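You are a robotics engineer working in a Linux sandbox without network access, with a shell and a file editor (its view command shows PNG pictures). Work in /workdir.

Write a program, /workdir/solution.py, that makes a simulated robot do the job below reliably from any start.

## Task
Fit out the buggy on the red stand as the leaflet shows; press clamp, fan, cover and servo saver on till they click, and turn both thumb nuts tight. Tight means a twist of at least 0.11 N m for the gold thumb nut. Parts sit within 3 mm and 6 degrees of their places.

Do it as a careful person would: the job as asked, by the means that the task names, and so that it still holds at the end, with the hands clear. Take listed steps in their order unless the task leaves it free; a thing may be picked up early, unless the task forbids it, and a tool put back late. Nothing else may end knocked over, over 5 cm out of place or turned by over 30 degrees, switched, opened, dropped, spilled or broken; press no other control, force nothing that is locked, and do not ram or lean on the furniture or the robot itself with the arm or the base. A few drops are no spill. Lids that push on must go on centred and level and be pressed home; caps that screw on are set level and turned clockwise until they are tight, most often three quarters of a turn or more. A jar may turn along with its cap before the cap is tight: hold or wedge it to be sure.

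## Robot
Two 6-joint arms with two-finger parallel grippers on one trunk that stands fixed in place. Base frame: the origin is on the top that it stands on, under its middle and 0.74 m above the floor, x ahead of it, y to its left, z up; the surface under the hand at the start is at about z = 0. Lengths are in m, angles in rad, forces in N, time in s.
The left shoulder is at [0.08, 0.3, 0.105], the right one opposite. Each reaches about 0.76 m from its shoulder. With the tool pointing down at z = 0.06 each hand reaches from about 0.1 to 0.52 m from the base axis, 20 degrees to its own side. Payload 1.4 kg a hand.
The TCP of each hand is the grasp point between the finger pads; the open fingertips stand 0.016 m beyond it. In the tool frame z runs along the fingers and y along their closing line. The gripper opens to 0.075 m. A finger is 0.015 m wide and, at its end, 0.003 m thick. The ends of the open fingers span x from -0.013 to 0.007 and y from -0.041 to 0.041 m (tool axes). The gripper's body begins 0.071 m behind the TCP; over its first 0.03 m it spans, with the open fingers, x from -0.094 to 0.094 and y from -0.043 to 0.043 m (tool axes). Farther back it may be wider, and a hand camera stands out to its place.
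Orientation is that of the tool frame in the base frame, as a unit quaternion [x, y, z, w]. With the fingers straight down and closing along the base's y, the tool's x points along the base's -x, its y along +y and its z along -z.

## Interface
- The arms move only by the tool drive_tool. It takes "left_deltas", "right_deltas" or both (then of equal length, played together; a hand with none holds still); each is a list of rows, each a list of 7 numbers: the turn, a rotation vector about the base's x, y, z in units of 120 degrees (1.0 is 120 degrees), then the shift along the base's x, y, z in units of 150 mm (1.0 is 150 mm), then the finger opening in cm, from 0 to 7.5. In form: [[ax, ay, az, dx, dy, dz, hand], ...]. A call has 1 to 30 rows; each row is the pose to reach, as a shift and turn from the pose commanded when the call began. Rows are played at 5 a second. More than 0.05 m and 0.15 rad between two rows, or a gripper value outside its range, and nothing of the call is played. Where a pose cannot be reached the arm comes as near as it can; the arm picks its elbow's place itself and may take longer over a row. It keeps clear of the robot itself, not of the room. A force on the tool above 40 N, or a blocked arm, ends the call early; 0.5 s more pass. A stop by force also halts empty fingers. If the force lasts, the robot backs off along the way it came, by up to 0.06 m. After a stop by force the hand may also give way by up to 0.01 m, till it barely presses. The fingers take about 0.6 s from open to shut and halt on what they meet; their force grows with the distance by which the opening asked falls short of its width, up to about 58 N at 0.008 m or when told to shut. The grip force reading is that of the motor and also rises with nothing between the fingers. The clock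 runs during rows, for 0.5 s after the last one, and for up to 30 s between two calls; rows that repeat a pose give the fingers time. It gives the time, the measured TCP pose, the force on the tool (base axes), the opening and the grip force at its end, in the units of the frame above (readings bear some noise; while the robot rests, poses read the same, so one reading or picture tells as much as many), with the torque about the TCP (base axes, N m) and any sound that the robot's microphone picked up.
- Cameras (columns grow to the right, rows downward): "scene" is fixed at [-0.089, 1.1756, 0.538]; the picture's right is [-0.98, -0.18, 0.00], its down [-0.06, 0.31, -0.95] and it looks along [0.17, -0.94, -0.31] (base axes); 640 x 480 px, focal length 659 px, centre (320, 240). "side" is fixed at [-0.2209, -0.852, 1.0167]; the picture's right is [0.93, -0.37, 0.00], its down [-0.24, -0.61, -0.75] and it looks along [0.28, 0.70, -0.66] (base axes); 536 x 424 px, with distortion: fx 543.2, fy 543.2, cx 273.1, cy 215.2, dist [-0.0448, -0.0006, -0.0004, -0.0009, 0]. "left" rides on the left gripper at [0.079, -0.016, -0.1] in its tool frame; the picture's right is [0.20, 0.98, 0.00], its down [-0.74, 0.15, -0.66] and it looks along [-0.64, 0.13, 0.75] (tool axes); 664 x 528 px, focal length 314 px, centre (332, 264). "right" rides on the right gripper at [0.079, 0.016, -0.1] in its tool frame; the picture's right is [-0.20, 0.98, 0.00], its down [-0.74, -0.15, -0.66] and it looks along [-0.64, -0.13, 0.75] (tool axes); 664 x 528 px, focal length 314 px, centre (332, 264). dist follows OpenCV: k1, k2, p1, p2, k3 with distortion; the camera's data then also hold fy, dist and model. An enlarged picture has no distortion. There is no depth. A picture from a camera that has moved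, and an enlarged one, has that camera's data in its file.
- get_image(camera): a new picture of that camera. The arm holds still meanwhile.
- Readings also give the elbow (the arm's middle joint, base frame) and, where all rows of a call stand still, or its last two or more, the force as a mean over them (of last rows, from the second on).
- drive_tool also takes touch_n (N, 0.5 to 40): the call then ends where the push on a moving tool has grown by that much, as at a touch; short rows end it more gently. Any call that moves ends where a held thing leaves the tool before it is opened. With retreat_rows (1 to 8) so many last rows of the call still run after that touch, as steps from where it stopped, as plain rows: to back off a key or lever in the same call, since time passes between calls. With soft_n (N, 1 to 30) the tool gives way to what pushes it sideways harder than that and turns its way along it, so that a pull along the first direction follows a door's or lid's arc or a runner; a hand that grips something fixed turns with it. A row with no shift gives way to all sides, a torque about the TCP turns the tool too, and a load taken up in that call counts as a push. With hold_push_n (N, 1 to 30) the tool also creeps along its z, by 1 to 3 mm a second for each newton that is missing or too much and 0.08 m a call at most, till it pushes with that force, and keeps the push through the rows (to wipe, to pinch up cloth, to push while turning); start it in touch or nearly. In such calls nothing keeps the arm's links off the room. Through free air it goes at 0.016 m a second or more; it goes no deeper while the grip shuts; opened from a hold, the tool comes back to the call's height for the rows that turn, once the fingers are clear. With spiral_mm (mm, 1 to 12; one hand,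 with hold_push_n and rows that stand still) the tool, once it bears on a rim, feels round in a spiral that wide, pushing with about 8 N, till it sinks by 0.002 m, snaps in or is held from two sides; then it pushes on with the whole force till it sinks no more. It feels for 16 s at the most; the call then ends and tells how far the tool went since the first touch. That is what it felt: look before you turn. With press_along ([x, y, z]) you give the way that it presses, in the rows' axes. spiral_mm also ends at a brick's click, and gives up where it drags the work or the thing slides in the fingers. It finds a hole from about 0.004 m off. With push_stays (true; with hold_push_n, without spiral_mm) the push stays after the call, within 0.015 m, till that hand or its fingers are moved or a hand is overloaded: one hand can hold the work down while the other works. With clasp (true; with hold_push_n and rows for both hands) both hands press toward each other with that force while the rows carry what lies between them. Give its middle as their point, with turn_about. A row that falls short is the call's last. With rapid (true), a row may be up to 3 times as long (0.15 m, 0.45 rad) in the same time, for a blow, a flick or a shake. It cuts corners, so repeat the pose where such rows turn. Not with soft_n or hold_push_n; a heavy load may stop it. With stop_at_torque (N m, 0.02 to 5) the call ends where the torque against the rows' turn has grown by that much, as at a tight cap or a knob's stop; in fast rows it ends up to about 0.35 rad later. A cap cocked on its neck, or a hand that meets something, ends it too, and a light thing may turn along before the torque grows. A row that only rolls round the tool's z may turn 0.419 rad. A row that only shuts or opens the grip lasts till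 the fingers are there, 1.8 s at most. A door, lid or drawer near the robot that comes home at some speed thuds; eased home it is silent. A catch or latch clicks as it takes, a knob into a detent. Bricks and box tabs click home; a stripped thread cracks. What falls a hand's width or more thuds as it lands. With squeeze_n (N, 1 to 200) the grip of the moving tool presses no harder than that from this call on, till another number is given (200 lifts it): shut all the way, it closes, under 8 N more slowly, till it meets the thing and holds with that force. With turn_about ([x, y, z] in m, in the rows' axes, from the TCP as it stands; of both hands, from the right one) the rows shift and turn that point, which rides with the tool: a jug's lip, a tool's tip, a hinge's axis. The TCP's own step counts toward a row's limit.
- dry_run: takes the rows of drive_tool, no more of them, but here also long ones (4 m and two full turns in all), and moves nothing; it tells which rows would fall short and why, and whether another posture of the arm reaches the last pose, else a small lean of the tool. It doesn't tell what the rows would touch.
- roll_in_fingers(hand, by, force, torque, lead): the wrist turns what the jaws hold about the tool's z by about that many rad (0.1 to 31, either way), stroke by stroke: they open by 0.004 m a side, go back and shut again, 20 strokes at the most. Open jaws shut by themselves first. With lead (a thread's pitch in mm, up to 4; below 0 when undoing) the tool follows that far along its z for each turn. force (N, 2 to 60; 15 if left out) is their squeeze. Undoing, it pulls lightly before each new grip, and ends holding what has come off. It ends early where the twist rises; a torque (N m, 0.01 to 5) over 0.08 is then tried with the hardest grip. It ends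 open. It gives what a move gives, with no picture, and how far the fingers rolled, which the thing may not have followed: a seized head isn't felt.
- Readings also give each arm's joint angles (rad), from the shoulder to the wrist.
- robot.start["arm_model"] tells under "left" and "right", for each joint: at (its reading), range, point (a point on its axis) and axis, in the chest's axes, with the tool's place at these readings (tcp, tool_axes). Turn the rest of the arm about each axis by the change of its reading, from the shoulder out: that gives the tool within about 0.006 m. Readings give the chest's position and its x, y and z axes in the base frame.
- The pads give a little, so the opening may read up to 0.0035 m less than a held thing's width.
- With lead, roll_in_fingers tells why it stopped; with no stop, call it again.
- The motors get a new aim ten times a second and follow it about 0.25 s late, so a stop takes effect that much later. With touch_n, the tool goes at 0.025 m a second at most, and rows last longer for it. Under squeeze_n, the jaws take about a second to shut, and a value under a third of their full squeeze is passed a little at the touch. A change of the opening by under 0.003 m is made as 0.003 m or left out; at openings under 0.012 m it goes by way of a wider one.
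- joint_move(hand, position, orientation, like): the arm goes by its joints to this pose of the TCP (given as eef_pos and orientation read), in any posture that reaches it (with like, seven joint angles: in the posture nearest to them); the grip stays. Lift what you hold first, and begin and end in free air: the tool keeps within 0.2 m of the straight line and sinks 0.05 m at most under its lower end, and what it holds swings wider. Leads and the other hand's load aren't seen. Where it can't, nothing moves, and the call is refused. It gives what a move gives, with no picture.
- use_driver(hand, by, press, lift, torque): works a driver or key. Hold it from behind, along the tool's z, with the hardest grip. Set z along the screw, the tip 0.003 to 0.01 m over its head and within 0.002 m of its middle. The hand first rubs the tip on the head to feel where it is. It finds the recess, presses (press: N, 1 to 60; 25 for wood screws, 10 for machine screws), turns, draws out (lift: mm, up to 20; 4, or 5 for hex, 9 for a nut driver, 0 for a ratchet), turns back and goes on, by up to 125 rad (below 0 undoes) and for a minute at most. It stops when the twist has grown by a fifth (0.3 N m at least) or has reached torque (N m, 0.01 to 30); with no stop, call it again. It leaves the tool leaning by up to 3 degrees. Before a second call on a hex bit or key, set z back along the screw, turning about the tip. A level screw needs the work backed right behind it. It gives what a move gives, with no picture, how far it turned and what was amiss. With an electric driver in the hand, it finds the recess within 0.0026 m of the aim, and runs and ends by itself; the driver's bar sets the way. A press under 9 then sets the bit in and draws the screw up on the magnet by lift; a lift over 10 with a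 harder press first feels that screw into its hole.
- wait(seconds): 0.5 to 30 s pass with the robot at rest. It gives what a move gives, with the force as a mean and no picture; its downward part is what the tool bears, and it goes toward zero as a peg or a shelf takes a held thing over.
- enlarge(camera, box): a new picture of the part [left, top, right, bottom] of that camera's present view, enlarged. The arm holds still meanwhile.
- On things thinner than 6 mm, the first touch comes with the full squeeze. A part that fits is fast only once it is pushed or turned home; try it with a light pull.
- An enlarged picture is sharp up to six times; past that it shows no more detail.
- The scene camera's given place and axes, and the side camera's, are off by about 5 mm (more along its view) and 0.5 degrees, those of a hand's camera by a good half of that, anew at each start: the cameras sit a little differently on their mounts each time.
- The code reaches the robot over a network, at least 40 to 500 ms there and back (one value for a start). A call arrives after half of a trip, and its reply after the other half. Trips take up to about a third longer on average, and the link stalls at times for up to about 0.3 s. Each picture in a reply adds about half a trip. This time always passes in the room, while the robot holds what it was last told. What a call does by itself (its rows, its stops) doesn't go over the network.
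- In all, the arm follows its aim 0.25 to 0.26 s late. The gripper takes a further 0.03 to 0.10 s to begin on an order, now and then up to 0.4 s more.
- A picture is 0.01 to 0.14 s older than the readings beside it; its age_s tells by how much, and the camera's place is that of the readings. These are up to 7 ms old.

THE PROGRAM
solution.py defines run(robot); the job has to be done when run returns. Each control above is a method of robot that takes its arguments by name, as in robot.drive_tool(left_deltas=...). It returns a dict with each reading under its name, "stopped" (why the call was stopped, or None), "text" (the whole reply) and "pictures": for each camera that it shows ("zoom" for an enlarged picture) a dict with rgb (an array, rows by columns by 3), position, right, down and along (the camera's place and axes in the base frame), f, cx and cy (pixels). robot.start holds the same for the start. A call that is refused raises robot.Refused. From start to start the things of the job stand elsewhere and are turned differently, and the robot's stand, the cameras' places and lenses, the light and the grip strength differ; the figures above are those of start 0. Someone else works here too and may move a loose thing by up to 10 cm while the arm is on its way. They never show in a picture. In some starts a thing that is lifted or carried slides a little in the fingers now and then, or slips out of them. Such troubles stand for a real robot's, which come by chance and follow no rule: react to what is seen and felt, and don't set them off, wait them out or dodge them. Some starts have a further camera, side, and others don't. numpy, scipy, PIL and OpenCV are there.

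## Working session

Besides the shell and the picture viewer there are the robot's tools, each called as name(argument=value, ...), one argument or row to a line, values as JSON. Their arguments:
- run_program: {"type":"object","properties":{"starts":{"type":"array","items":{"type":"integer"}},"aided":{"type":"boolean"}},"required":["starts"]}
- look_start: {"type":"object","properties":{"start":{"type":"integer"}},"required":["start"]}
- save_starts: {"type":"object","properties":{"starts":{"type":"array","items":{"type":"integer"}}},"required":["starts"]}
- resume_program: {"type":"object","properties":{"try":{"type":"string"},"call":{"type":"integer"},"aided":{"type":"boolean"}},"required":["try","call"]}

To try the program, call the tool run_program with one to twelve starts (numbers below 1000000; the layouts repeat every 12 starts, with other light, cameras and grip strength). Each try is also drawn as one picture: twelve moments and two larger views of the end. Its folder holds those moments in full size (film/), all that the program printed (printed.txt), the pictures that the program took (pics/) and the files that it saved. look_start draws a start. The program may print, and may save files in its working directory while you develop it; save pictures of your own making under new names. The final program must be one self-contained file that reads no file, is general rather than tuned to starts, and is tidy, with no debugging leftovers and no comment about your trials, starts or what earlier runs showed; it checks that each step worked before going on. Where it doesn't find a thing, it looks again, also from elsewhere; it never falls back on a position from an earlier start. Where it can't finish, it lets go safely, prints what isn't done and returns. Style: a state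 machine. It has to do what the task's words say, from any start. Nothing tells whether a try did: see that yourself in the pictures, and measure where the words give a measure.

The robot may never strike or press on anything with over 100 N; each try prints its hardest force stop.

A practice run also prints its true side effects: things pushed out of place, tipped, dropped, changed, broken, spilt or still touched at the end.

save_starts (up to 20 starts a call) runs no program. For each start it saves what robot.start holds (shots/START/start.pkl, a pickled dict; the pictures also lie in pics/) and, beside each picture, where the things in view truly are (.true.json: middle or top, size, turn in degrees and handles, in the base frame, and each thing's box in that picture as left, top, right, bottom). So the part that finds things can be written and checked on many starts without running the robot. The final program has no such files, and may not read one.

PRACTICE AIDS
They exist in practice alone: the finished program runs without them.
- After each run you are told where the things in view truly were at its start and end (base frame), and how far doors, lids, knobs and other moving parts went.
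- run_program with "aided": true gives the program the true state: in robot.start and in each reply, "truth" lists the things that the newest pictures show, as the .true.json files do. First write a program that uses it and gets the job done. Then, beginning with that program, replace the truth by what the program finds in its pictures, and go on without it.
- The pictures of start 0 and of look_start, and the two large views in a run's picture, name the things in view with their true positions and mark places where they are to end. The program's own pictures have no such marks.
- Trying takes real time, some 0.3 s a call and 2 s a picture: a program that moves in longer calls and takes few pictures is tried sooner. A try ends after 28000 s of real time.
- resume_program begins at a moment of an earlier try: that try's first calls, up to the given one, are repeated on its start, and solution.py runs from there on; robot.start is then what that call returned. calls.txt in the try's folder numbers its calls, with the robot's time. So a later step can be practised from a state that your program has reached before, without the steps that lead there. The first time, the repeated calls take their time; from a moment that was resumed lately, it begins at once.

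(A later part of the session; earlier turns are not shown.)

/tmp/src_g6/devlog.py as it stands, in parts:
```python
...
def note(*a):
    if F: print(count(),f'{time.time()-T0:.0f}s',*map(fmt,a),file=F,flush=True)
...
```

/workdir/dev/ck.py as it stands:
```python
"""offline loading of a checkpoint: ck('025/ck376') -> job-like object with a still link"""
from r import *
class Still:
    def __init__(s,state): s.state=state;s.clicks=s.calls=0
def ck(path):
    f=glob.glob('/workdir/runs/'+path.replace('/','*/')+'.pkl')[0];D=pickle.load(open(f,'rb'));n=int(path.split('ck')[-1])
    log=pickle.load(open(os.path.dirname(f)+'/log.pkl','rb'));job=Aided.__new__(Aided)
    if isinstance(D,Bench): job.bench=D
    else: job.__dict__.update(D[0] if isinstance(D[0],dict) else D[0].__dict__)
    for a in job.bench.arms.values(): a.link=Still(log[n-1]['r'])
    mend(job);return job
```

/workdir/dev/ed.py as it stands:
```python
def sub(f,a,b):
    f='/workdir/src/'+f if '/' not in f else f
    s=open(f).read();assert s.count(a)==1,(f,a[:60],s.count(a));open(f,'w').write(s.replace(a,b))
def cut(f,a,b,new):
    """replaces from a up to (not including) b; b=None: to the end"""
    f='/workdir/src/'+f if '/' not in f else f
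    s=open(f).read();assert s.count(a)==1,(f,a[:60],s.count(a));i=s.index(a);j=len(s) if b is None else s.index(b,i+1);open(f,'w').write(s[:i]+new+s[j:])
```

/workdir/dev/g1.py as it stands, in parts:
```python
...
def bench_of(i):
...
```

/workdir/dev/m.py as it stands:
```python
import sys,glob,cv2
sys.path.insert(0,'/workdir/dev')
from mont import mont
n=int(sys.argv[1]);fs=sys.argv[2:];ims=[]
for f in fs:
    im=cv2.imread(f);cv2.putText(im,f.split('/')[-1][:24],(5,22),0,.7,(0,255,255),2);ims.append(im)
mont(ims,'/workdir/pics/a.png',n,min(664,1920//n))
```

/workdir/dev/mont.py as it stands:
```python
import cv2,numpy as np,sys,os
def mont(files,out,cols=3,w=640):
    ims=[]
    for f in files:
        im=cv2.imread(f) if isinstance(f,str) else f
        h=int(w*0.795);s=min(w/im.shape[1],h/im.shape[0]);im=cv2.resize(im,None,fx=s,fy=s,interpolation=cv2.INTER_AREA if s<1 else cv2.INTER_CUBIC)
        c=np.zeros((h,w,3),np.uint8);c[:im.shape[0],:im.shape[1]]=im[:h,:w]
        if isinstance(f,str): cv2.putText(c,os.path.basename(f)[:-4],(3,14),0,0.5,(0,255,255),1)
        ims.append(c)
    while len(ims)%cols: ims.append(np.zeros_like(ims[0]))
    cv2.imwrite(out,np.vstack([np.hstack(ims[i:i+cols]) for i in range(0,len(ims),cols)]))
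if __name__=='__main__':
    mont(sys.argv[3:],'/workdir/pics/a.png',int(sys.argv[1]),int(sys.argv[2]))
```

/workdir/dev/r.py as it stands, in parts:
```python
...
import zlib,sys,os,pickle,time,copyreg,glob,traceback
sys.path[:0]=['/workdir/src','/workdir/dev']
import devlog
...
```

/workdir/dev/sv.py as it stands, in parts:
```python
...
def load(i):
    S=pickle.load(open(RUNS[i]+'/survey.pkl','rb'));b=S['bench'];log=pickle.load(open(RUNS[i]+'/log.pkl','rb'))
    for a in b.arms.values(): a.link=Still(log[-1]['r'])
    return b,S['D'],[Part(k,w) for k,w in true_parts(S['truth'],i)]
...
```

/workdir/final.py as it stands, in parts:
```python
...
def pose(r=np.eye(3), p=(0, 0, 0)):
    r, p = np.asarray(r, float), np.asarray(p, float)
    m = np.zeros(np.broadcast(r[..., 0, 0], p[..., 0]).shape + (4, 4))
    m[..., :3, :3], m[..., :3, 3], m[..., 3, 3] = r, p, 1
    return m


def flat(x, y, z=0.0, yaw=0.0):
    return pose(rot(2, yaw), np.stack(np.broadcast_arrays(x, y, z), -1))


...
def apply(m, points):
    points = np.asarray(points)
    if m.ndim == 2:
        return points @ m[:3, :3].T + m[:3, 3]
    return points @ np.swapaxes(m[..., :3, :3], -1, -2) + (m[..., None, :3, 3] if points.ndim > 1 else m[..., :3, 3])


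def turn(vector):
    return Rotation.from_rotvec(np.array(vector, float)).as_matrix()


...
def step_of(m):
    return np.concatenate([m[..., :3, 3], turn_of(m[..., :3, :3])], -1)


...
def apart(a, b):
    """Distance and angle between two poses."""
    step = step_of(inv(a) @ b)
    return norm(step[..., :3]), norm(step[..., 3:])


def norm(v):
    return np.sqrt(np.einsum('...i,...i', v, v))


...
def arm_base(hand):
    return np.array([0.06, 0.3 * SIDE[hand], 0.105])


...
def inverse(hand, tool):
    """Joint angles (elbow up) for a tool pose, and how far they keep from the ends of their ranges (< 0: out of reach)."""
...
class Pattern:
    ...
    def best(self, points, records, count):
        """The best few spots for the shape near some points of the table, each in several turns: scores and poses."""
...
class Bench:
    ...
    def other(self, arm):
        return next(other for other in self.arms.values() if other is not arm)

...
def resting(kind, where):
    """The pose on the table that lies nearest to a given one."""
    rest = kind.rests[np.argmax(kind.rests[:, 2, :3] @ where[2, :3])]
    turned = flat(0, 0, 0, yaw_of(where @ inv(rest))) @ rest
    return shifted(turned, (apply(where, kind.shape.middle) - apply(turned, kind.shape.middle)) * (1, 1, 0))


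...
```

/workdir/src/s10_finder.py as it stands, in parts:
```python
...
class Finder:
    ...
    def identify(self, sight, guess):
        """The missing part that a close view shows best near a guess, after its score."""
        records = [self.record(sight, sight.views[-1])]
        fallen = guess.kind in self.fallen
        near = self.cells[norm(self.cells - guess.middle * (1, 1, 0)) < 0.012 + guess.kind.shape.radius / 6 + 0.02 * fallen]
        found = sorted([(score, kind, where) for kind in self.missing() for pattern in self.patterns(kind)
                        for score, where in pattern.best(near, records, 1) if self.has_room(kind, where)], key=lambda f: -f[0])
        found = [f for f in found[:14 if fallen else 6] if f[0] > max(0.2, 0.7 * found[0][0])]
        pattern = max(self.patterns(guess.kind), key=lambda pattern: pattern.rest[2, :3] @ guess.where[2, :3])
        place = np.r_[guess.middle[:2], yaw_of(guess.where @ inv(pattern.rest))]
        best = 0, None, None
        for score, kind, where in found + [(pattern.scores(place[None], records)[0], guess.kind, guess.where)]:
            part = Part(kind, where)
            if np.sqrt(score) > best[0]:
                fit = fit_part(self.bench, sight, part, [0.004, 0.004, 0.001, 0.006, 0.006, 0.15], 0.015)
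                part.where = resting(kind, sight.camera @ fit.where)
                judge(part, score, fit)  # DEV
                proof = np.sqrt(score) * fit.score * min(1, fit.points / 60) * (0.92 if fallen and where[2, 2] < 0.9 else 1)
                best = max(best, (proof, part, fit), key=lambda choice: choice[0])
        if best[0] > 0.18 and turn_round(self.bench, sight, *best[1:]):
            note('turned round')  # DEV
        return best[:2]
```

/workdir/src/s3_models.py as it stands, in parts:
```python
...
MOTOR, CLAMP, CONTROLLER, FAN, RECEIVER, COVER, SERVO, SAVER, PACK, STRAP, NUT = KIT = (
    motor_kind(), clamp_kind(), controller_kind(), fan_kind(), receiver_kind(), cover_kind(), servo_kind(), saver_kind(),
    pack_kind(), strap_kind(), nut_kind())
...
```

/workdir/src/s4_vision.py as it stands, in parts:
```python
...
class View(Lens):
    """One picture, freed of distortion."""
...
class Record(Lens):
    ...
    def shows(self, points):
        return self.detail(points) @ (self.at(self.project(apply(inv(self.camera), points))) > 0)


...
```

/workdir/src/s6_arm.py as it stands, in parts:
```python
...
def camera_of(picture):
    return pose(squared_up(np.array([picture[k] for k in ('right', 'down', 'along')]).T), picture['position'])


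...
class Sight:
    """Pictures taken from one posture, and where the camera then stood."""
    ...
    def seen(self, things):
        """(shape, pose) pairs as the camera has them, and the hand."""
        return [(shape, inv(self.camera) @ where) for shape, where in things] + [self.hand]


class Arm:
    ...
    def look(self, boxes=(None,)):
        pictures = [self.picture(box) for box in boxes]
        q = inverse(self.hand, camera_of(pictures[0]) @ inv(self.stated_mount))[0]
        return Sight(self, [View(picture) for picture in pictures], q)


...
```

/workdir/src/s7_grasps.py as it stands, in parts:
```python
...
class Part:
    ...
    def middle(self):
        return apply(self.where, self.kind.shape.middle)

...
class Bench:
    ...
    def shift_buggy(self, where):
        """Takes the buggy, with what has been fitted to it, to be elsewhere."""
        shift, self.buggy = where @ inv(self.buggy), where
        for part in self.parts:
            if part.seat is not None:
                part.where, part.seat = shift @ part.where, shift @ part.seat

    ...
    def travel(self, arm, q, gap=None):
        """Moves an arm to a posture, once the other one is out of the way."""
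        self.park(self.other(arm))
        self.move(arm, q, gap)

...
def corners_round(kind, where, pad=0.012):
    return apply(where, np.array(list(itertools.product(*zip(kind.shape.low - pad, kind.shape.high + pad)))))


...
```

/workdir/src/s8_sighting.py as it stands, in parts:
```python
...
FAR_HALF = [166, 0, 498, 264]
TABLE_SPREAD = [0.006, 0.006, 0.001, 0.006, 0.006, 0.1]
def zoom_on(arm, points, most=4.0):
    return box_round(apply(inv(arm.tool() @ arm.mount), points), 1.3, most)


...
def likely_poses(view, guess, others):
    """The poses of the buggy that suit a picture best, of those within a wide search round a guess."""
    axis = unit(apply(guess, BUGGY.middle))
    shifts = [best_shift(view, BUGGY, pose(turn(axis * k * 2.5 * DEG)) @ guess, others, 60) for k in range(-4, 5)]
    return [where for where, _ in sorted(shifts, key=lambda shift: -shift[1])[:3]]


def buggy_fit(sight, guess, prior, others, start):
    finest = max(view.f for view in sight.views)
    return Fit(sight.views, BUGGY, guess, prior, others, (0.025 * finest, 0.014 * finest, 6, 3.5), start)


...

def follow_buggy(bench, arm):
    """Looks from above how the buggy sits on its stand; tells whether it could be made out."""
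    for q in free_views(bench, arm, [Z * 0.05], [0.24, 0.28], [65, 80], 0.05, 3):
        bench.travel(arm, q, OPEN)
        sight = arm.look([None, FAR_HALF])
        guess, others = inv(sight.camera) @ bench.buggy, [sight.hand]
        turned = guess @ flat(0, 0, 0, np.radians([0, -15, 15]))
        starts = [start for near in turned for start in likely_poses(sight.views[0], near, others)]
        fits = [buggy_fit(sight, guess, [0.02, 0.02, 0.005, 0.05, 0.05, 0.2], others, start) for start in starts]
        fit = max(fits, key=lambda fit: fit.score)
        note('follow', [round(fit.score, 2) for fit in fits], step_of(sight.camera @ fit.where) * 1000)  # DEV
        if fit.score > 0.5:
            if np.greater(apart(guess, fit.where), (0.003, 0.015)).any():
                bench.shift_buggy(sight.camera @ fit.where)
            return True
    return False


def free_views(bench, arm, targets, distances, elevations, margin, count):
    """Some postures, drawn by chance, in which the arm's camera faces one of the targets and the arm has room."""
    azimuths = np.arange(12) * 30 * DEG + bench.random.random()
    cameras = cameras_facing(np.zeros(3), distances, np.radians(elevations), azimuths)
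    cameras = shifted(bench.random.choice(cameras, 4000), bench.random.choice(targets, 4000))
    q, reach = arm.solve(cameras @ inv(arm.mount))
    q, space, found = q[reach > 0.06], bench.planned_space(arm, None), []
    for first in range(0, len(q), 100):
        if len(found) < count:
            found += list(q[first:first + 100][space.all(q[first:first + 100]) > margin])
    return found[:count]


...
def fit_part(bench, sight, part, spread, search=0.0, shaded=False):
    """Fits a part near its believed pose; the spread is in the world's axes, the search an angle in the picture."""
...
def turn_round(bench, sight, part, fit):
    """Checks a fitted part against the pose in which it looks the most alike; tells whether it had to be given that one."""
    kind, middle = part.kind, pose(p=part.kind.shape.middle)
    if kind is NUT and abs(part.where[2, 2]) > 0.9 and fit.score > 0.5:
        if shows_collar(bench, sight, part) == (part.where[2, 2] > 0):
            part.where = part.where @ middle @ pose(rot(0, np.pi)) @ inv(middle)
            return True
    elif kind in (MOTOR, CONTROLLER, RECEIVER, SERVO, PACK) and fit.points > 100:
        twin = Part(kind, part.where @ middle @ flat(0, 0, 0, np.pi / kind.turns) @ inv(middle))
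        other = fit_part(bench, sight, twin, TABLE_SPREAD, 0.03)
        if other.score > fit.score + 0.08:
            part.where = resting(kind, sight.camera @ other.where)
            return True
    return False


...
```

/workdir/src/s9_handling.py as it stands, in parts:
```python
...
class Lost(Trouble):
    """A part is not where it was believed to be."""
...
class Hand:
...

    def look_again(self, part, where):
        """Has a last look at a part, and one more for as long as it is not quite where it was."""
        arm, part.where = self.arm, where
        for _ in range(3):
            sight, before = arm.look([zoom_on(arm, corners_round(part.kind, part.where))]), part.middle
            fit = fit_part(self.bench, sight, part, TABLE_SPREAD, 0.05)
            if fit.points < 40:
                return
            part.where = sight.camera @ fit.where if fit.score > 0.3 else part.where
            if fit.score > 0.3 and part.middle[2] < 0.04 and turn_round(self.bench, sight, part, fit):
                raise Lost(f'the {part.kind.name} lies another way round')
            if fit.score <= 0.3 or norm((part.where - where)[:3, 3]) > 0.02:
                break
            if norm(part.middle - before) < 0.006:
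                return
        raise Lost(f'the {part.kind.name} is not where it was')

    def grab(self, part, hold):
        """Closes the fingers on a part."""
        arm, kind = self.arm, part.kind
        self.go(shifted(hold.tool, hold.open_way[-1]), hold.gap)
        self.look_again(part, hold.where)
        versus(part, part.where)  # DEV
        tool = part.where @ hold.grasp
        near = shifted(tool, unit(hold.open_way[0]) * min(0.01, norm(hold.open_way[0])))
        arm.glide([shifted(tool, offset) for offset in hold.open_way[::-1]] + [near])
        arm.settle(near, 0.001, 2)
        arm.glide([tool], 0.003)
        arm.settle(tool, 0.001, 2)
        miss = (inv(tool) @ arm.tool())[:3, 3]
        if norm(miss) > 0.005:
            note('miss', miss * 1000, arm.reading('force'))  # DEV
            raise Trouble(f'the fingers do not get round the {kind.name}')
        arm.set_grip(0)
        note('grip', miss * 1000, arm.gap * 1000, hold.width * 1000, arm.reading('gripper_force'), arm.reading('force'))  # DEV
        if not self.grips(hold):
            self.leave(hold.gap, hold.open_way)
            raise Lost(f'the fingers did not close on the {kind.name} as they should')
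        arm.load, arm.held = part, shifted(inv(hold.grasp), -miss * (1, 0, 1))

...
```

View /workdir/pics/a.png

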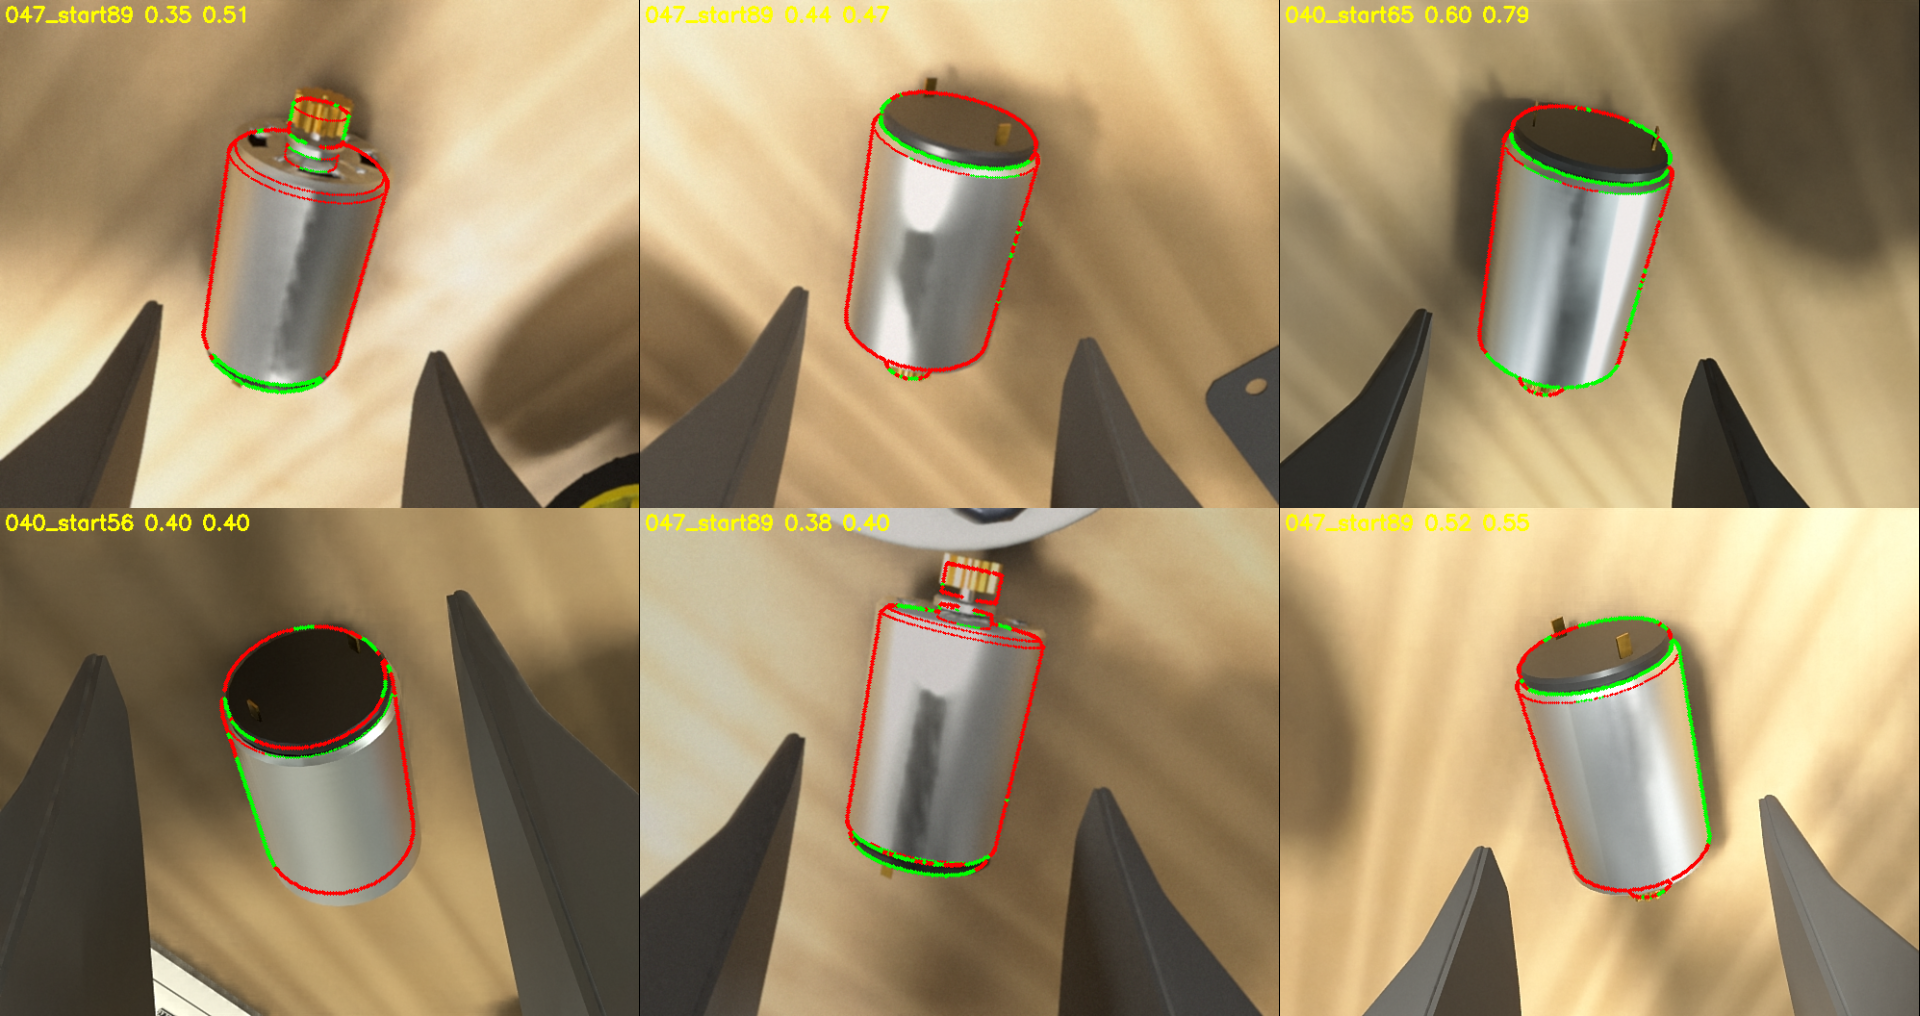

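```bash
cd /workdir && cat > /tmp/e.py <<'EOF'
import sys;sys.path.insert(0,'/workdir/dev')
from ed import *
cut('s9_handling.py','    def look_again(','    def grab(','''    def look_again(self, part, where):
        """Has a last look at a part, and one more for as long as it is not quite where it was.

        The motor's flanks mirror the table, so less of its outline shows.
        """
        arm, part.where = self.arm, where
        for _ in range(3):
            sight, before = arm.look([zoom_on(arm, corners_round(part.kind, part.where))]), part.middle
            fit = fit_part(self.bench, sight, part, TABLE_SPREAD, 0.05)
            if fit.points < 40:
                return
            if fit.score < (0.23 if part.kind is MOTOR else 0.3):
                break
            part.where = sight.camera @ fit.where
            if part.middle[2] < 0.04 and turn_round(self.bench, sight, part, fit):
                raise Lost(f'the {part.kind.name} lies another way round')
            if norm((part.where - where)[:3, 3]) > 0.02:
                break
            if norm(part.middle - before) < 0.006:
                return
        raise Lost(f'the {part.kind.name} is not where it was')

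''')
EOF
python /tmp/e.py; cat > /tmp/t.py <<'EOF'
import sys;sys.path.insert(0,'/workdir/dev')
from ck import *
import json,s8_sighting as S
devlog.F=sys.stdout;devlog.T0=time.time()
class L: log=[]
devlog.LINK=L
R='/workdir/runs/047_start88';log=pickle.load(open(R+'/log.pkl','rb'))
pc=[e for e in log if e and e['name'] in('get_image','enlarge')]
fs=sorted((f for f in glob.glob(R+'/pics/*.png') if not f.split('/')[-1].startswith('000')),key=lambda f:int(f.split('/')[-1].split('_')[0]))
for i,(e,f) in enumerate(zip(pc,fs)):
    if e['name']=='get_image' and 850<e['n']<1000:
        b=ck('047_start88/ck868').bench;arm=b.arms[e['args']['camera']]
        P=[dict(json.load(open(g[:-4]+'.json')),rgb=cv2.imread(g)[...,::-1].copy()) for g in fs[i:i+2]]
        q=inverse(arm.hand,camera_of(P[0])@inv(arm.stated_mount))[0];s=Sight(arm,[View(p) for p in P],q)
        S.free_views=lambda *a:[q];b.travel=lambda *a:0;arm.look=lambda *a:s;t=time.time()
        print(e['n'],f[-13:],(s.camera[:3,3]*1000).round(),follow_buggy(b,arm),(step_of(b.buggy)*1000).round(),round(time.time()-t),[(t['centre'],t['yaw'],t.get('tilt')) for t in e['r']['truth'] if t['name']=='buggy chassis'])
print(BB(88))
EOF
python /tmp/t.py 2>&1 | cut -c1-220
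```

```text
0 5s follow [np.float64(0.29), np.float64(0.25), np.float64(0.28), np.float64(0.19), np.float64(0.19), np.float64(0.19), np.float64(0.2), np.float64(0.19), np.float64(0.13)] [-2.57 4.1 5.3 19.2 36.9 -23.4]
852 917_right.png [ -50. -101.  179.] False [0. 0. 0. 0. 0. 0.] 5 [([0.269, 0.056, 0.081], -91.0, 4)]
0 10s follow [np.float64(0.36), np.float64(0.36), np.float64(0.2), np.float64(0.15), np.float64(0.11), np.float64(0.11), np.float64(0.13), np.float64(0.15), np.float64(0.1)] [-3.6 1.82 1.91 -3.9 41.9 -15.1]
908 /974_left.png [-51.  84. 186.] False [0. 0. 0. 0. 0. 0.] 5 [([0.269, 0.056, 0.081], -91.0, 4)]
0 15s follow [np.float64(0.35), np.float64(0.41), np.float64(0.26), np.float64(0.15), np.float64(0.15), np.float64(0.15), np.float64(0.12), np.float64(0.15), np.float64(0.11)] [-6.0 1.94 4.2 -0.31 56.5 -19.0]
925 /991_left.png [-50.  85. 186.] False [0. 0. 0. 0. 0. 0.] 5 [([0.269, 0.056, 0.081], -91.0, 4)]
0 21s follow [np.float64(0.33), np.float64(0.38), np.float64(0.26), np.float64(0.14), np.float64(0.15), np.float64(0.14), np.float64(0.12), np.float64(0.16), np.float64(0.1)] [-4.5 0.71 2.45 -6.2 46.3 -17.2]
941 1007_left.png [-50.  85. 188.] False [0. 0. 0. 0. 0. 0.] 6 [([0.269, 0.056, 0.081], -91.0, 4)]
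0 27s follow [np.float64(0.42), np.float64(0.42), np.float64(0.22), np.float64(0.17), np.float64(0.15), np.float64(0.13), np.float64(0.17), np.float64(0.13), np.float64(0.12)] [-5.6 -0.38 3.6 -7.1 59.3 -17.5]
957 1024_left.png [-47.  87. 184.] False [0. 0. 0. 0. 0. 0.] 6 [([0.269, 0.056, 0.081], -91.0, 4)]
0 33s follow [np.float64(0.32), np.float64(0.35), np.float64(0.22), np.float64(0.16), np.float64(0.14), np.float64(0.11), np.float64(0.17), np.float64(0.18), np.float64(0.1)] [-3.3 1.64 1.86 -3.3 43.3 -14.4]
985 1052_left.png [-52.  84. 187.] False [0. 0. 0. 0. 0. 0.] 5 [([0.269, 0.056, 0.081], -91.0, 4)]
[[ 1.    -0.     0.     0.27 ]
 [ 0.     1.     0.     0.045]
 [ 0.     0.     1.     0.   ]
 [ 0.     0.     0.     1.   ]]
```

```bash
cd /workdir && cat > /tmp/e.py <<'EOF'
import sys;sys.path.insert(0,'/workdir/dev')
from ed import *
cut('s8_sighting.py','def follow_buggy(','def free_views(','''def follow_buggy(bench, arm):
    """Looks from above how the buggy sits on its stand; tells whether it could be made out."""
    for q in free_views(bench, arm, [Z * 0.05], [0.24, 0.28], [65, 80], 0.05, 3):
        bench.travel(arm, q, OPEN)
        sight = arm.look([None, FAR_HALF])
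        guess, others = inv(sight.camera) @ bench.buggy, sight.seen([part.thing for part in bench.parts])
        turned = guess @ flat(0, 0, 0, np.radians([0, -15, 15]))
        starts = [start for near in turned for start in likely_poses(sight.views[0], near, others)]
        for _ in range(4):
            fits = [buggy_fit(sight, start, [0.02, 0.02, 0.01, 0.1, 0.1, 0.2], others, start) for start in starts]
            fit = max(fits, key=lambda fit: fit.score)
            starts = [fit.where, *fit.where @ pose(turn(0.04 * np.array([X, -X, Y, -Y])))]
            note('follow', fit.score, step_of(sight.camera @ fit.where) * 1000)  # DEV
        if fit.score > 0.5:
            if np.greater(apart(guess, fit.where), (0.003, 0.015)).any():
                bench.shift_buggy(sight.camera @ fit.where)
            return True
    return False


''')
EOF
python /tmp/e.py; sed -i 's/850<e/850<e/; s/<1000:/<945:/' /tmp/t.py; python /tmp/t.py 2>&1 | cut -c1-220
```

```text
0 6s follow 0.4 [-3.7 3.7 5.8 20.1 53.6 -25.4]
0 6s follow 0.43 [-4.6 3.5 5.9 18.1 65.5 -24.8]
0 7s follow 0.43 [-4.3 4.0 6.7 29.0 59.6 -25.5]
0 8s follow 0.43 [-4.6 3.5 6.0 17.8 65.3 -24.2]
852 917_right.png [ -50. -101.  179.] False [0. 0. 0. 0. 0. 0.] 8 [([0.269, 0.056, 0.081], -91.0, 4)]
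0 13s follow 0.45 [-3.8 1.89 2.3 -3.7 47.3 -14.6]
0 14s follow 0.47 [-4.2 1.92 2.88 -4.1 51.5 -14.4]
0 15s follow 0.47 [-5.2 2.11 4.0 -1.76 60.4 -15.4]
0 15s follow 0.48 [-5.0 2.13 3.9 -1.31 58.0 -14.9]
908 /974_left.png [-51.  84. 186.] False [0. 0. 0. 0. 0. 0.] 7 [([0.269, 0.056, 0.081], -91.0, 4)]
0 20s follow 0.49 [-5.5 1.84 3.6 -1.75 51.8 -18.4]
0 21s follow 0.52 [-6.2 1.9 4.5 -1.38 58.6 -19.3]
0 22s follow 0.52 [-6.2 1.95 4.5 -0.29 60.2 -19.5]
0 22s follow 0.53 [-6.1 1.94 4.4 -0.63 57.9 -19.0]
925 /991_left.png [-50.  85. 186.] True [ -6.   2.   4.  -1.  58. -19.] 7 [([0.269, 0.056, 0.081], -91.0, 4)]
0 29s follow 0.48 [-4.6 0.83 2.53 -4.2 52.7 -16.9]
0 30s follow 0.49 [-4.5 0.72 2.48 -6.1 50.5 -16.4]
0 30s follow 0.48 [-4.6 0.78 2.58 -5.6 53.3 -16.5]
0 31s follow 0.48 [-4.4 0.74 2.34 -5.7 47.7 -16.8]
941 1007_left.png [-50.  85. 188.] False [0. 0. 0. 0. 0. 0.] 8 [([0.269, 0.056, 0.081], -91.0, 4)]
[[ 1.    -0.     0.     0.27 ]
 [ 0.     1.     0.     0.045]
 [ 0.     0.     1.     0.   ]
 [ 0.     0.     0.     1.   ]]
```

```bash
cd /workdir && sed -i 's/        if fit.score > 0.5:\n            if np.greater/XX/' src/s8_sighting.py && python - <<'EOF'
import sys;sys.path.insert(0,'/workdir/dev')
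from ed import *
sub('s8_sighting.py','''        if fit.score > 0.5:
            if np.greater''','''        if fit.score > 0.45:
            if np.greater''')
EOF
python dev/build.py final.py; time dev/both.sh g6.py "[0,2,4,6,8,10]" "[1,3,5,7,9,11]" | cut -c1-150 | grep -v MOVE | tail -60
```

```text
layout 0
Traceback (most recent call last):
  File "/workdir/dev/g6.py", line 21, in <module>
    for i in eval(sys.argv[1]): print('layout',i,flush=True);dry(bench_of(i))
                                                             ~~~^^^^^^^^^^^^^
  File "/workdir/dev/g6.py", line 19, in dry
    j=Dry.__new__(Dry);j.bench=b;j.step=step;j.setbacks=j.rakings=0;j.pushed=None;j.raked_from=[];j.t=time.time();j.finder=types.SimpleNamespace(missi
                                                                                                                                                      
  File "/workdir/src/s11_job.py", line 21, in run
    state = self.attempt(state)
  File "/workdir/src/s11_job.py", line 25, in attempt
    return state()
  File "/workdir/src/s11_job.py", line 107, in choose
    if isinstance(self.trouble, Shoved):
                  ^^^^^^^^^^^^
AttributeError: 'Dry' object has no attribute 'trouble'
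layout 1
Traceback (most recent call last):
  File "/workdir/dev/g6.py", line 21, in <module>
    for i in eval(sys.argv[1]): print('layout',i,flush=True);dry(bench_of(i))
                                                             ~~~^^^^^^^^^^^^^
  File "/workdir/dev/g6.py", line 19, in dry
    j=Dry.__new__(Dry);j.bench=b;j.step=step;j.setbacks=j.rakings=0;j.pushed=None;j.raked_from=[];j.t=time.time();j.finder=types.SimpleNamespace(missi
                                                                                                                                                      
  File "/workdir/src/s11_job.py", line 21, in run
    state = self.attempt(state)
  File "/workdir/src/s11_job.py", line 25, in attempt
    return state()
  File "/workdir/src/s11_job.py", line 107, in choose
    if isinstance(self.trouble, Shoved):
                  ^^^^^^^^^^^^
AttributeError: 'Dry' object has no attribute 'trouble'Traceback (most recent call last):
  File "/workdir/dev/build.py", line 9, in <module>
    tree=ast.parse(text)
    return compile(source, filename, mode, flags,
                   _feature_version=feature_version, optimize=optimize)
  File "<unknown>", line 2918
    return best[:2]
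    ^^^^^^
IndentationError: expected an indented block after 'if' statement on line 2917

real	0m1.553s
user	0m2.672s
sys	0m0.215s
```

```bash
cd /workdir && python - <<'EOF'
import sys;sys.path.insert(0,'/workdir/dev')
from ed import *
sub('s10_finder.py','''        if best[0] > 0.18 and turn_round(self.bench, sight, *best[1:]):
            note('turned round')  # DEV
''','''        if best[0] > 0.18:
            turn_round(self.bench, sight, *best[1:])
''')
sub('s8_sighting.py','''            part.where = resting(kind, sight.camera @ other.where)
''','''            part.where = resting(kind, sight.camera @ other.where)
            note('turned round', kind.name, fit.score, other.score)  # DEV
''')
EOF
sed -i 's/j.pushed=None;/j.pushed=j.trouble=None;/' dev/g6.py; python dev/build.py final.py; cat dev/g6.py | sed -n 1,19p | cut -c1-260; time dev/both.sh g6.py "[0,2,4,6,8,10]" "[1,3,5,7,9,11]" | cut -c1-150 | grep -v MOVE | tail -70
```

```text
unused global FAN
unused global COVER
unused global _
undefined set()
3210 lines; longer than 130: []
"""the whole plan offline, with raking: the job's own choices, moves done by magic"""
from g1 import *
class Dry(Job):
    raked_from=[];link=types.SimpleNamespace(tell=lambda x:0,calls=0)
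    def take(s):
        a,g=s.holds;p=s.part;t=f'{p.kind.name[:7]} {a.arm.hand[0]} {a.cost:.1f}/{lean(a)}>{g.cost:.1f}/{lean(g)}'
        if isinstance(g,Sweep):
            x=g.pushed;print('  rake',x.kind.name[:7],(x.middle[:2]*1000).round(),t,'z',round(g.where[2,3]*1000),'by',(g.shift[:2]*1000).round(),f'{time.time()-s.t:.0f}s',flush=True)
            s.raked_from.append(x.middle);x.where=shifted(x.where,g.shift-unit(g.shift)*RAKE_GAP);s.pushed=x;s.hand=Hand(s.bench,a.arm);s.set_aside();s.pushed=None;p.where=s.holds[1].where
        elif g.seated:
            if a.cost>5 or g.cost>6: print('  seat',t,flush=True)
            p.where=p.seat=g.where;s.step+=1;s.rakings=0;s.raked_from=[]
        else: p.where=resting(p.kind,g.where);print('  move',t,(p.middle[:2]*1000).round(),f'{time.time()-s.t:.0f}s',flush=True)
        s.t=time.time();return s.choose
    def recover(s):
        print('  TROUBLE',s.trouble);k,seat=STEPS[s.step];p=s.loose(k)[0];p.where=p.seat=seat;s.step+=1;s.rakings=0;return s.choose
    def finish(s): pass
def dry(b,step=0):
    j=Dry.__new__(Dry);j.bench=b;j.step=step;j.setbacks=j.rakings=0;j.pushed=j.trouble=None;j.raked_from=[];j.t=time.time();j.finder=types.SimpleNamespace(missing=lambda:[]);j.run(j.choose)
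layout 8
  rake motor [117 -157] strap r 0.2/12>10.4/12 z 3 by [30 8] 7s
  move motor r 2.6/29>2.0/29 [-171 -57] 4s
  move clamp r 2.0/30>2.4/41 [-276 15] 6s
  TROUBLE there is no way to take the fan
  move servo l 0.0/6>0.0/6 [150 40] 2s
  move pack r 1.0/6>0.0/6 [-225 -10] 5s
  move thumb n r 0.0/0>0.0/0 [-100 -235] 4s
layout 10
  move clamp r 1.8/6>1.7/6 [125 -235] 2s
  move clamp r 1.6/36>1.5/35 [-224 -160] 4s
  move speed c l 4.5/24>1.3/24 [150 -60] 3s
  move strap r 0.3/12>0.4/12 [-175 -110] 5s
  rake servo [-124 189] strap l 2.8/24>13.1/24 z 3 by [102 -27] 5s
  move servo l 5.0/30>1.7/30 [150 140] 5s
  move servo s r 0.2/6>0.0/6 [-150 -27] 2s
  move pack r 1.0/0>0.6/0 [-225 -160] 5s
layout 1
  move motor l 2.0/12>0.2/12 [151 -30] 5s
  move clamp r 1.6/36>1.5/35 [25 -235] 5s
  move fan l 4.6/24>1.2/24 [100 -235] 3s
  move servo s l 1.2/0>1.2/0 [32 -231] 1s
  rake pack [-146 -103] strap l 0.2/12>5.2/12 z 3 by [-8 -30] 16s
layout 3
  move motor l 0.2/12>0.2/12 [-204 -157] 3s
  move clamp r 5.2/42>2.4/25 [174 -257] 3s
  move clamp r 1.6/36>1.7/35 [-200 -161] 6s
  move receive l 0.1/0>0.0/0 [-200 -110] 6s
  move strap r 1.6/18>1.1/18 [-175 -185] 3s
  rake speed c [42 118] strap l 0.8/24>5.4/24 z 3 by [73 -20] 5s
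  rake speed c [110 100] strap l 1.0/12>3.9/12 z 3 by [-0 -31] 8s
  move speed c l 2.5/0>0.6/0 [150 40] 6s
  move servo l 0.4/0>0.0/0 [-175 -60] 4s
  rake pack [28 -179] strap r 0.0/0>8.2/0 z 3 by [-44 -26] 13s
  move pack r 1.9/30>1.1/30 [-200 40] 5s
layout 5
  move clamp l 0.4/0>0.0/0 [-150 -235] 6s
  move clamp l 1.6/36>1.5/35 [-176 -285] 9s
  rake cover [-129 133] strap l 0.2/12>4.8/12 z 3 by [0 51] 4s
  move servo l 0.0/0>0.0/0 [-175 -60] 3s
  rake pack [48 -122] strap r 1.0/24>4.9/24 z 3 by [-175 -47] 3s
  move pack r 0.9/6>0.1/6 [-175 -160] 8s
  rake thumb n [-3 128] strap l 0.2/12>3.9/12 z 3 by [175 47] 5s
  seat thumb n l 5.1/24>3.2/24
layout 7
  move motor l 0.3/6>0.0/6 [-170 -308] 3s
  move clamp l 0.0/6>0.1/6 [175 115] 3s
  move clamp l 1.6/36>1.5/35 [175 116] 6s
  move strap r 0.0/0>0.0/0 [-175 -310] 10s
  rake receive [-103 27] strap l 1.4/24>5.4/24 z 3 by [-22 -22] 8s
  move cover l 0.8/24>0.7/24 [150 40] 3s
  rake servo s [64 -116] strap l 0.0/0>7.7/0 z 3 by [102 -27] 19s
  move thumb n l 4.4/30>1.3/30 [175 90] 7s
layout 9
  move clamp r 1.0/0>0.3/0 [175 -135] 6s
  move clamp r 2.1/42>1.1/29 [150 -185] 10s
  move cover l 2.4/12>1.1/12 [150 -10] 6s
  move strap r 0.0/0>0.0/0 [-175 -185] 5s
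  rake servo s [-131 157] strap l 0.7/24>2.8/24 z 3 by [-38 -66] 2s
  move pack r 0.2/0>0.0/0 [-225 -160] 4s
layout 11
  move clamp r 0.4/12>0.2/12 [-150 -10] 4s
  move clamp l 1.1/30>2.2/41 [-149 40] 6s
  rake speed c [40 -122] strap r 0.8/12>9.5/12 z 3 by [-141 0] 13s
  rake speed c [-95 -122] strap r 0.2/12>4.4/12 z 3 by [-25 44] 5s
  move speed c r 0.1/0>0.0/0 [-150 -35] 7s
  move fan l 1.8/18>0.8/18 [150 190] 4s
  move cover l 1.7/30>1.6/30 [150 190] 3s
  move servo l 1.1/0>1.0/0 [-150 15] 2s
  rake thumb n [114 -132] strap r 0.2/12>2.7/12 z 3 by [51 0] 7s
real	8m33.426s
user	13m59.199s
sys	0m2.398s
```

```bash
cd /workdir && grep -n "TROUBLE\|layout" /tmp/a.txt /tmp/b.txt && sed -n '1,/layout 8/p' /tmp/a.txt | sed -E 's/\[ +/[/g; s/\. +/ /g; s/\.\]/]/g' | cut -c1-120; cat solution.py; cat > /tmp/t.py <<'EOF'
import sys;sys.path.insert(0,'/workdir/dev')
from g1 import *
b=bench_of(8);base=b.arms['left'].base
for p in b.parts: print(p.kind.name,(p.middle*1000).round(),'base',(apply(inv(base),p.middle)*1000).round())
print(arm_base('left'),arm_base('right'))
EOF
python /tmp/t.py
```

```text
/tmp/a.txt:1:layout 0
/tmp/a.txt:13:layout 2
/tmp/a.txt:26:layout 4
/tmp/a.txt:40:layout 6
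/tmp/a.txt:49:layout 8
/tmp/a.txt:53:  TROUBLE there is no way to take the fan
/tmp/a.txt:57:layout 10
/tmp/b.txt:1:layout 1
/tmp/b.txt:7:layout 3
/tmp/b.txt:19:layout 5
/tmp/b.txt:28:layout 7
/tmp/b.txt:37:layout 9
/tmp/b.txt:44:layout 11
layout 0
  move motor r 0.7/6>0.5/6 [152 -214] 4s
  move clamp r 2.0/36>2.8/35 [150 -9] 5s
  move cover l 0.0/0>0.0/0 [-150 15] 5s
  move thumb n l 0.0/0>0.0/0 [150 15] 24s
  move strap r 0.1/0>0.0/0 [-25 -235] 7s
  rake receive [5 146] strap l 1.4/24>8.9/24 z 3 by [-102 -27] 6s
  rake receive [-92 120] strap l 1.3/12>4.3/12 z 3 by [-31 0] 6s
  move servo s l 0.0/0>0.0/0 [-142 41] 2s
  move pack r 4.0/0>0.7/0 [-175 65] 6s
  move strap l 0.0/0>0.0/0 [-200 65] 9s
  rake thumb n [-16 -128] strap r 0.8/12>3.7/12 z 3 by [-136 -36] 11s
layout 2
  move clamp r 0.9/0>0.0/0 [100 -235] 5s
  move clamp r 1.6/36>2.7/35 [150 -134] 6s
  move speed c l 1.2/0>0.6/0 [175 165] 5s
  move strap r 0.0/0>0.0/0 [-275 -185] 7s
  rake fan [26 144] strap l 0.7/24>10.7/24 z 3 by [27 15] 10s
  rake fan [48 157] strap l 1.4/24>10.0/24 z 3 by [-27 15] 12s
  rake fan [26 169] strap l 0.3/12>7.2/12 z 3 by [27 15] 4s
  seat fan l 6.0/0>0.2/0
  rake cover [92 87] strap l 0.2/12>3.8/12 z 3 by [36 -36] 6s
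  move servo l 0.0/0>0.0/0 [150 40] 3s
  rake pack [-21 -167] strap r 0.8/12>7.1/12 z 3 by [-141 0] 5s
  move pack r 3.1/12>0.6/12 [175 -210] 11s
layout 4
  move motor r 0.4/12>0.2/12 [-145 -35] 3s
  move clamp r 0.2/6>0.0/6 [175 -185] 3s
  move clamp l 2.2/42>1.4/29 [-250 90] 9s
  move servo r 0.2/12>0.2/12 [-150 -35] 7s
  move receive l 0.2/0>0.1/0 [-250 -160] 7s
  move strap r 0.0/0>0.1/0 [-300 65] 3s
  rake speed c [-132 168] strap l 0.7/24>3.2/24 z 3 by [-38 -66] 1s
  move cover l 1.4/18>0.6/18 [150 15] 5s
  move strap l 0.0/0>0.2/0 [150 40] 8s
  rake pack [-51 -181] strap r 0.5/12>4.7/12 z 3 by [-76 0] 3s
  rake pack [-121 -181] strap r 0.5/12>5.9/12 z 3 by [-30 -8] 14s
  move thumb n r 0.0/0>0.0/0 [-150 15] 20s
  rake thumb n [-76 122] strap l 0.2/0>6.8/0 z 3 by [-49 13] 8s
layout 6
  move motor r 2.4/32>2.3/32 [-195 -12] 3s
  move clamp l 2.3/0>1.7/0 [-150 -35] 4s
  move clamp r 1.6/36>2.5/35 [-149 -35] 7s
  move servo l 0.0/0>0.0/0 [150 40] 3s
  move pack r 1.4/6>0.7/6 [-175 -185] 6s
  move strap r 0.0/0>0.0/0 [-75 -260] 6s
  rake thumb n [-48 106] strap l 0.2/12>5.3/12 z 3 by [181 0] 6s
  rake thumb n [9 -118] strap r 0.8/12>3.7/12 z 3 by [-175 -47] 5s
layout 8
import sys;sys.path.insert(0,'/workdir/dev')
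from r import *
def run(robot): go_on(robot,limit=3300,troubles=10)
motor [ 117. -157.   18.] base [437. -62.  18.]
clamp [ 209. -266.   13.] base [ 529. -171.   13.]
speed controller [104. 203.  11.] base [424. 298.  11.]
fan [-201.  138.    6.] base [119. 233.   6.]
receiver [114. 277.   8.] base [434. 372.   8.]
cover [-143. -148.   10.] base [177. -53.  10.]
servo [144. -12.  20.] base [464.  83.  20.]
servo saver [114. 132.   8.] base [434. 227.   8.]
pack [  20. -190.   12.] base [340. -95.  12.]
strap [-133. -243.    7.] base [ 187. -148.    7.]
thumb nut [-95.   8.   6.] base [225. 103.   6.]
thumb nut [   7. -288.    6.] base [ 327. -193.    6.]
[0.06  0.3   0.105] [ 0.06  -0.3    0.105]
```

```bash
cd /workdir && grep -n "^ARM_FOOT" bak/src_047/s3_models.py src/s3_models.py; grep -n "MOVE fan\|rake fan" runs/047_start92/out.txt runs/040_start56/out.txt | cut -c1-200; grep -n -m1 "identified.* fan" runs/047_start92/out.txt runs/040_start56/out.txt; python - <<'EOF'
import pickle,glob,sys
sys.path.insert(0,'/workdir/dev')
from z6 import *
for f in ('/tmp/close_047_92.pkl','/tmp/close_040_56.pkl'):
    for d in pickle.load(open(f,'rb')):
        if d['kind'] is FAN: print(d['call'],d['file'])
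EOF
```

```text
bak/src_047/s3_models.py:185:ARM_FOOT = Shape([], [block('any', 74, 202, (0, 4)), disc('any', 2, 76, 0, 130)])
src/s3_models.py:185:ARM_FOOT = Shape([], [block('any', 74, 202, (0, 40)), disc('any', 2, 76, 0, 130)])
runs/047_start92/out.txt:275:286 726s rake fan [-199.9 138.1 5.6] 7.3
runs/047_start92/out.txt:316:325 819s MOVE fan right 2.94 30.0 > 1.55 30.0 [-175.0 40.0 0] 0 tip [0 -9.0 6.0] w 28.0
runs/047_start92/out.txt:325:348 853s MOVE fan left 0.04 6.0 > 0.28 6.0 seat 0 tip [0 0 6.0] w 28.0
runs/040_start56/out.txt:325:303 1462s rake fan [-200.2 137.8 5.6] 7.7
runs/040_start56/out.txt:346:344 1597s MOVE fan right 2.78 30.0 > 1.55 30.0 [-175.0 40.0 0] 0 tip [0 -9.0 6.0] w 28.0
runs/040_start56/out.txt:354:367 1625s MOVE fan left 0.04 6.0 > 0.28 6.0 seat 0 tip [0 0 6.0] w 28.0
runs/047_start92/out.txt:86:92 302s identified 0.75 fan
runs/040_start56/out.txt:94:89 711s identified 0.74 fan
92 /workdir/runs/047_start92/pics/118_zoom.png
324 /workdir/runs/047_start92/pics/368_zoom.png
328 /workdir/runs/047_start92/pics/372_zoom.png
351 /workdir/runs/047_start92/pics/396_zoom.png
89 /workdir/runs/040_start56/pics/114_zoom.png
343 /workdir/runs/040_start56/pics/387_zoom.png
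347 /workdir/runs/040_start56/pics/392_zoom.png
370 /workdir/runs/040_start56/pics/416_zoom.png
```

```bash
cd /workdir && sed -n 275,318p runs/047_start92/out.txt | grep -v "cand\|buggy" | cut -c1-170; python dev/m.py 3 runs/047_start92/pics/117_*.png runs/047_start92/pics/118_zoom.png runs/047_start92/pics/368_zoom.png runs/040_start56/pics/114_zoom.png runs/040_start56/pics/386_*.png runs/040_start56/pics/387_zoom.png
```

```text
286 726s rake fan [-199.9 138.1 5.6] 7.3
286 726s MOVE strap left 0.88 12.0 > 6.4 12.0 [-179.3 208.0 7.5] [36.1 -36.1 0] tip [0 13.0 7.1] w 11.5
288 731s part strap 0.97 554 [-2.63 -0.83 0.13] [0.05 -0.09 0.16]
288 731s    truth strap at [-104.0 -234.0 7.0] yaw -99.0 tilt 0 | error [-1.26 -1.39 0.13] -0.7
292 733s grip [-0.34 -0.29 -0.24] 10.8 11.5 58.1 [0.4 1.4 2.5]
293 734s lifted 10.8 [0 -0.7 -0.5] [0.68 0.27 -4.0]
294 734s load strap 0.94 392 [-0.27 -0.06 -0.23] [-0 -0.11 0.02]
298 754s load strap 0.95 395 [0.13 -0.16 -0.54] [0.15 0.28 0.02]
307 761s raked [12.0 -12.0 0] [12.1 6.0 -8.9 1.36 -2.67 -0.56] [1.5 0.1 -1.6]
308 762s raked [24.0 -24.0 0] [0.74 5.0 -7.3 1.24 -0.49 -0.9] [0.6 0.9 -1.3]
309 763s raked [36.1 -36.1 0] [-10.7 0.69 -5.3 0.43 1.77 -1.24] [-1.7 0 -0.9]
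310 772s aside 0.85 [-225.0 -210.0 0]
312 779s load strap 0.95 399 [0.82 -0.16 -0.84] [-0.14 1.84 -0.27]
312 779s share [0.7 1 1.4 1.8 2.3]
318 784s put down [-0.08 -0.9 -0.11 -0.24 -0.09 -0.06] [0.1 1.5 3.0]
324 794s part fan 0.79 224 [0.34 0.07 -1.02] [-0.01 0 -2.34]
324 795s part fan 0.81 286 [0.44 0.45 -0.84] [0.03 -0.02 0.02]
324 795s part fan 0.8 286 [0.64 0.65 -0.83] [0.03 -0.02 -1.23]
324 796s part fan 0.79 224 [0.39 0.21 -1.01] [-0 0 -10.6]
324 796s part fan 0.78 224 [0.76 1.33 -1] [-0.01 0.01 12.9]
324 797s part fan 0.4 237 [-0.97 -0.37 -0.01] [0.05 0.07 3.8]
324 798s part fan 0.46 336 [-0.12 1.01 0.15] [0.08 0.1 3.7]
324 799s part fan 0.38 235 [-0.25 1.43 -0.04] [0.08 0.08 8.9]
324 801s part fan 0.5 289 [-0.56 0.47 -0.35] [0.14 0.04 -2.6]
324 802s part fan 0.27 242 [0.21 -1.71 -0.05] [-0 -0 16.7]
324 804s part fan 0.47 266 [1.57 0.28 0.02] [0.05 0.05 -4.2]
324 804s identified 0.72 fan
325 805s CHECKPOINT choose 3
325 819s MOVE fan right 2.94 30.0 > 1.55 30.0 [-175.0 40.0 0] 0 tip [0 -9.0 6.0] w 28.0
328 830s part fan 0.9 447 [-2.22 0.04 -0.09] [0.28 0.21 0.16]
328 830s    truth fan at [-186.0 108.0 6.0] yaw -46.0 tilt 0 | error [-1.18 0.41 -0.59] 0.38
```

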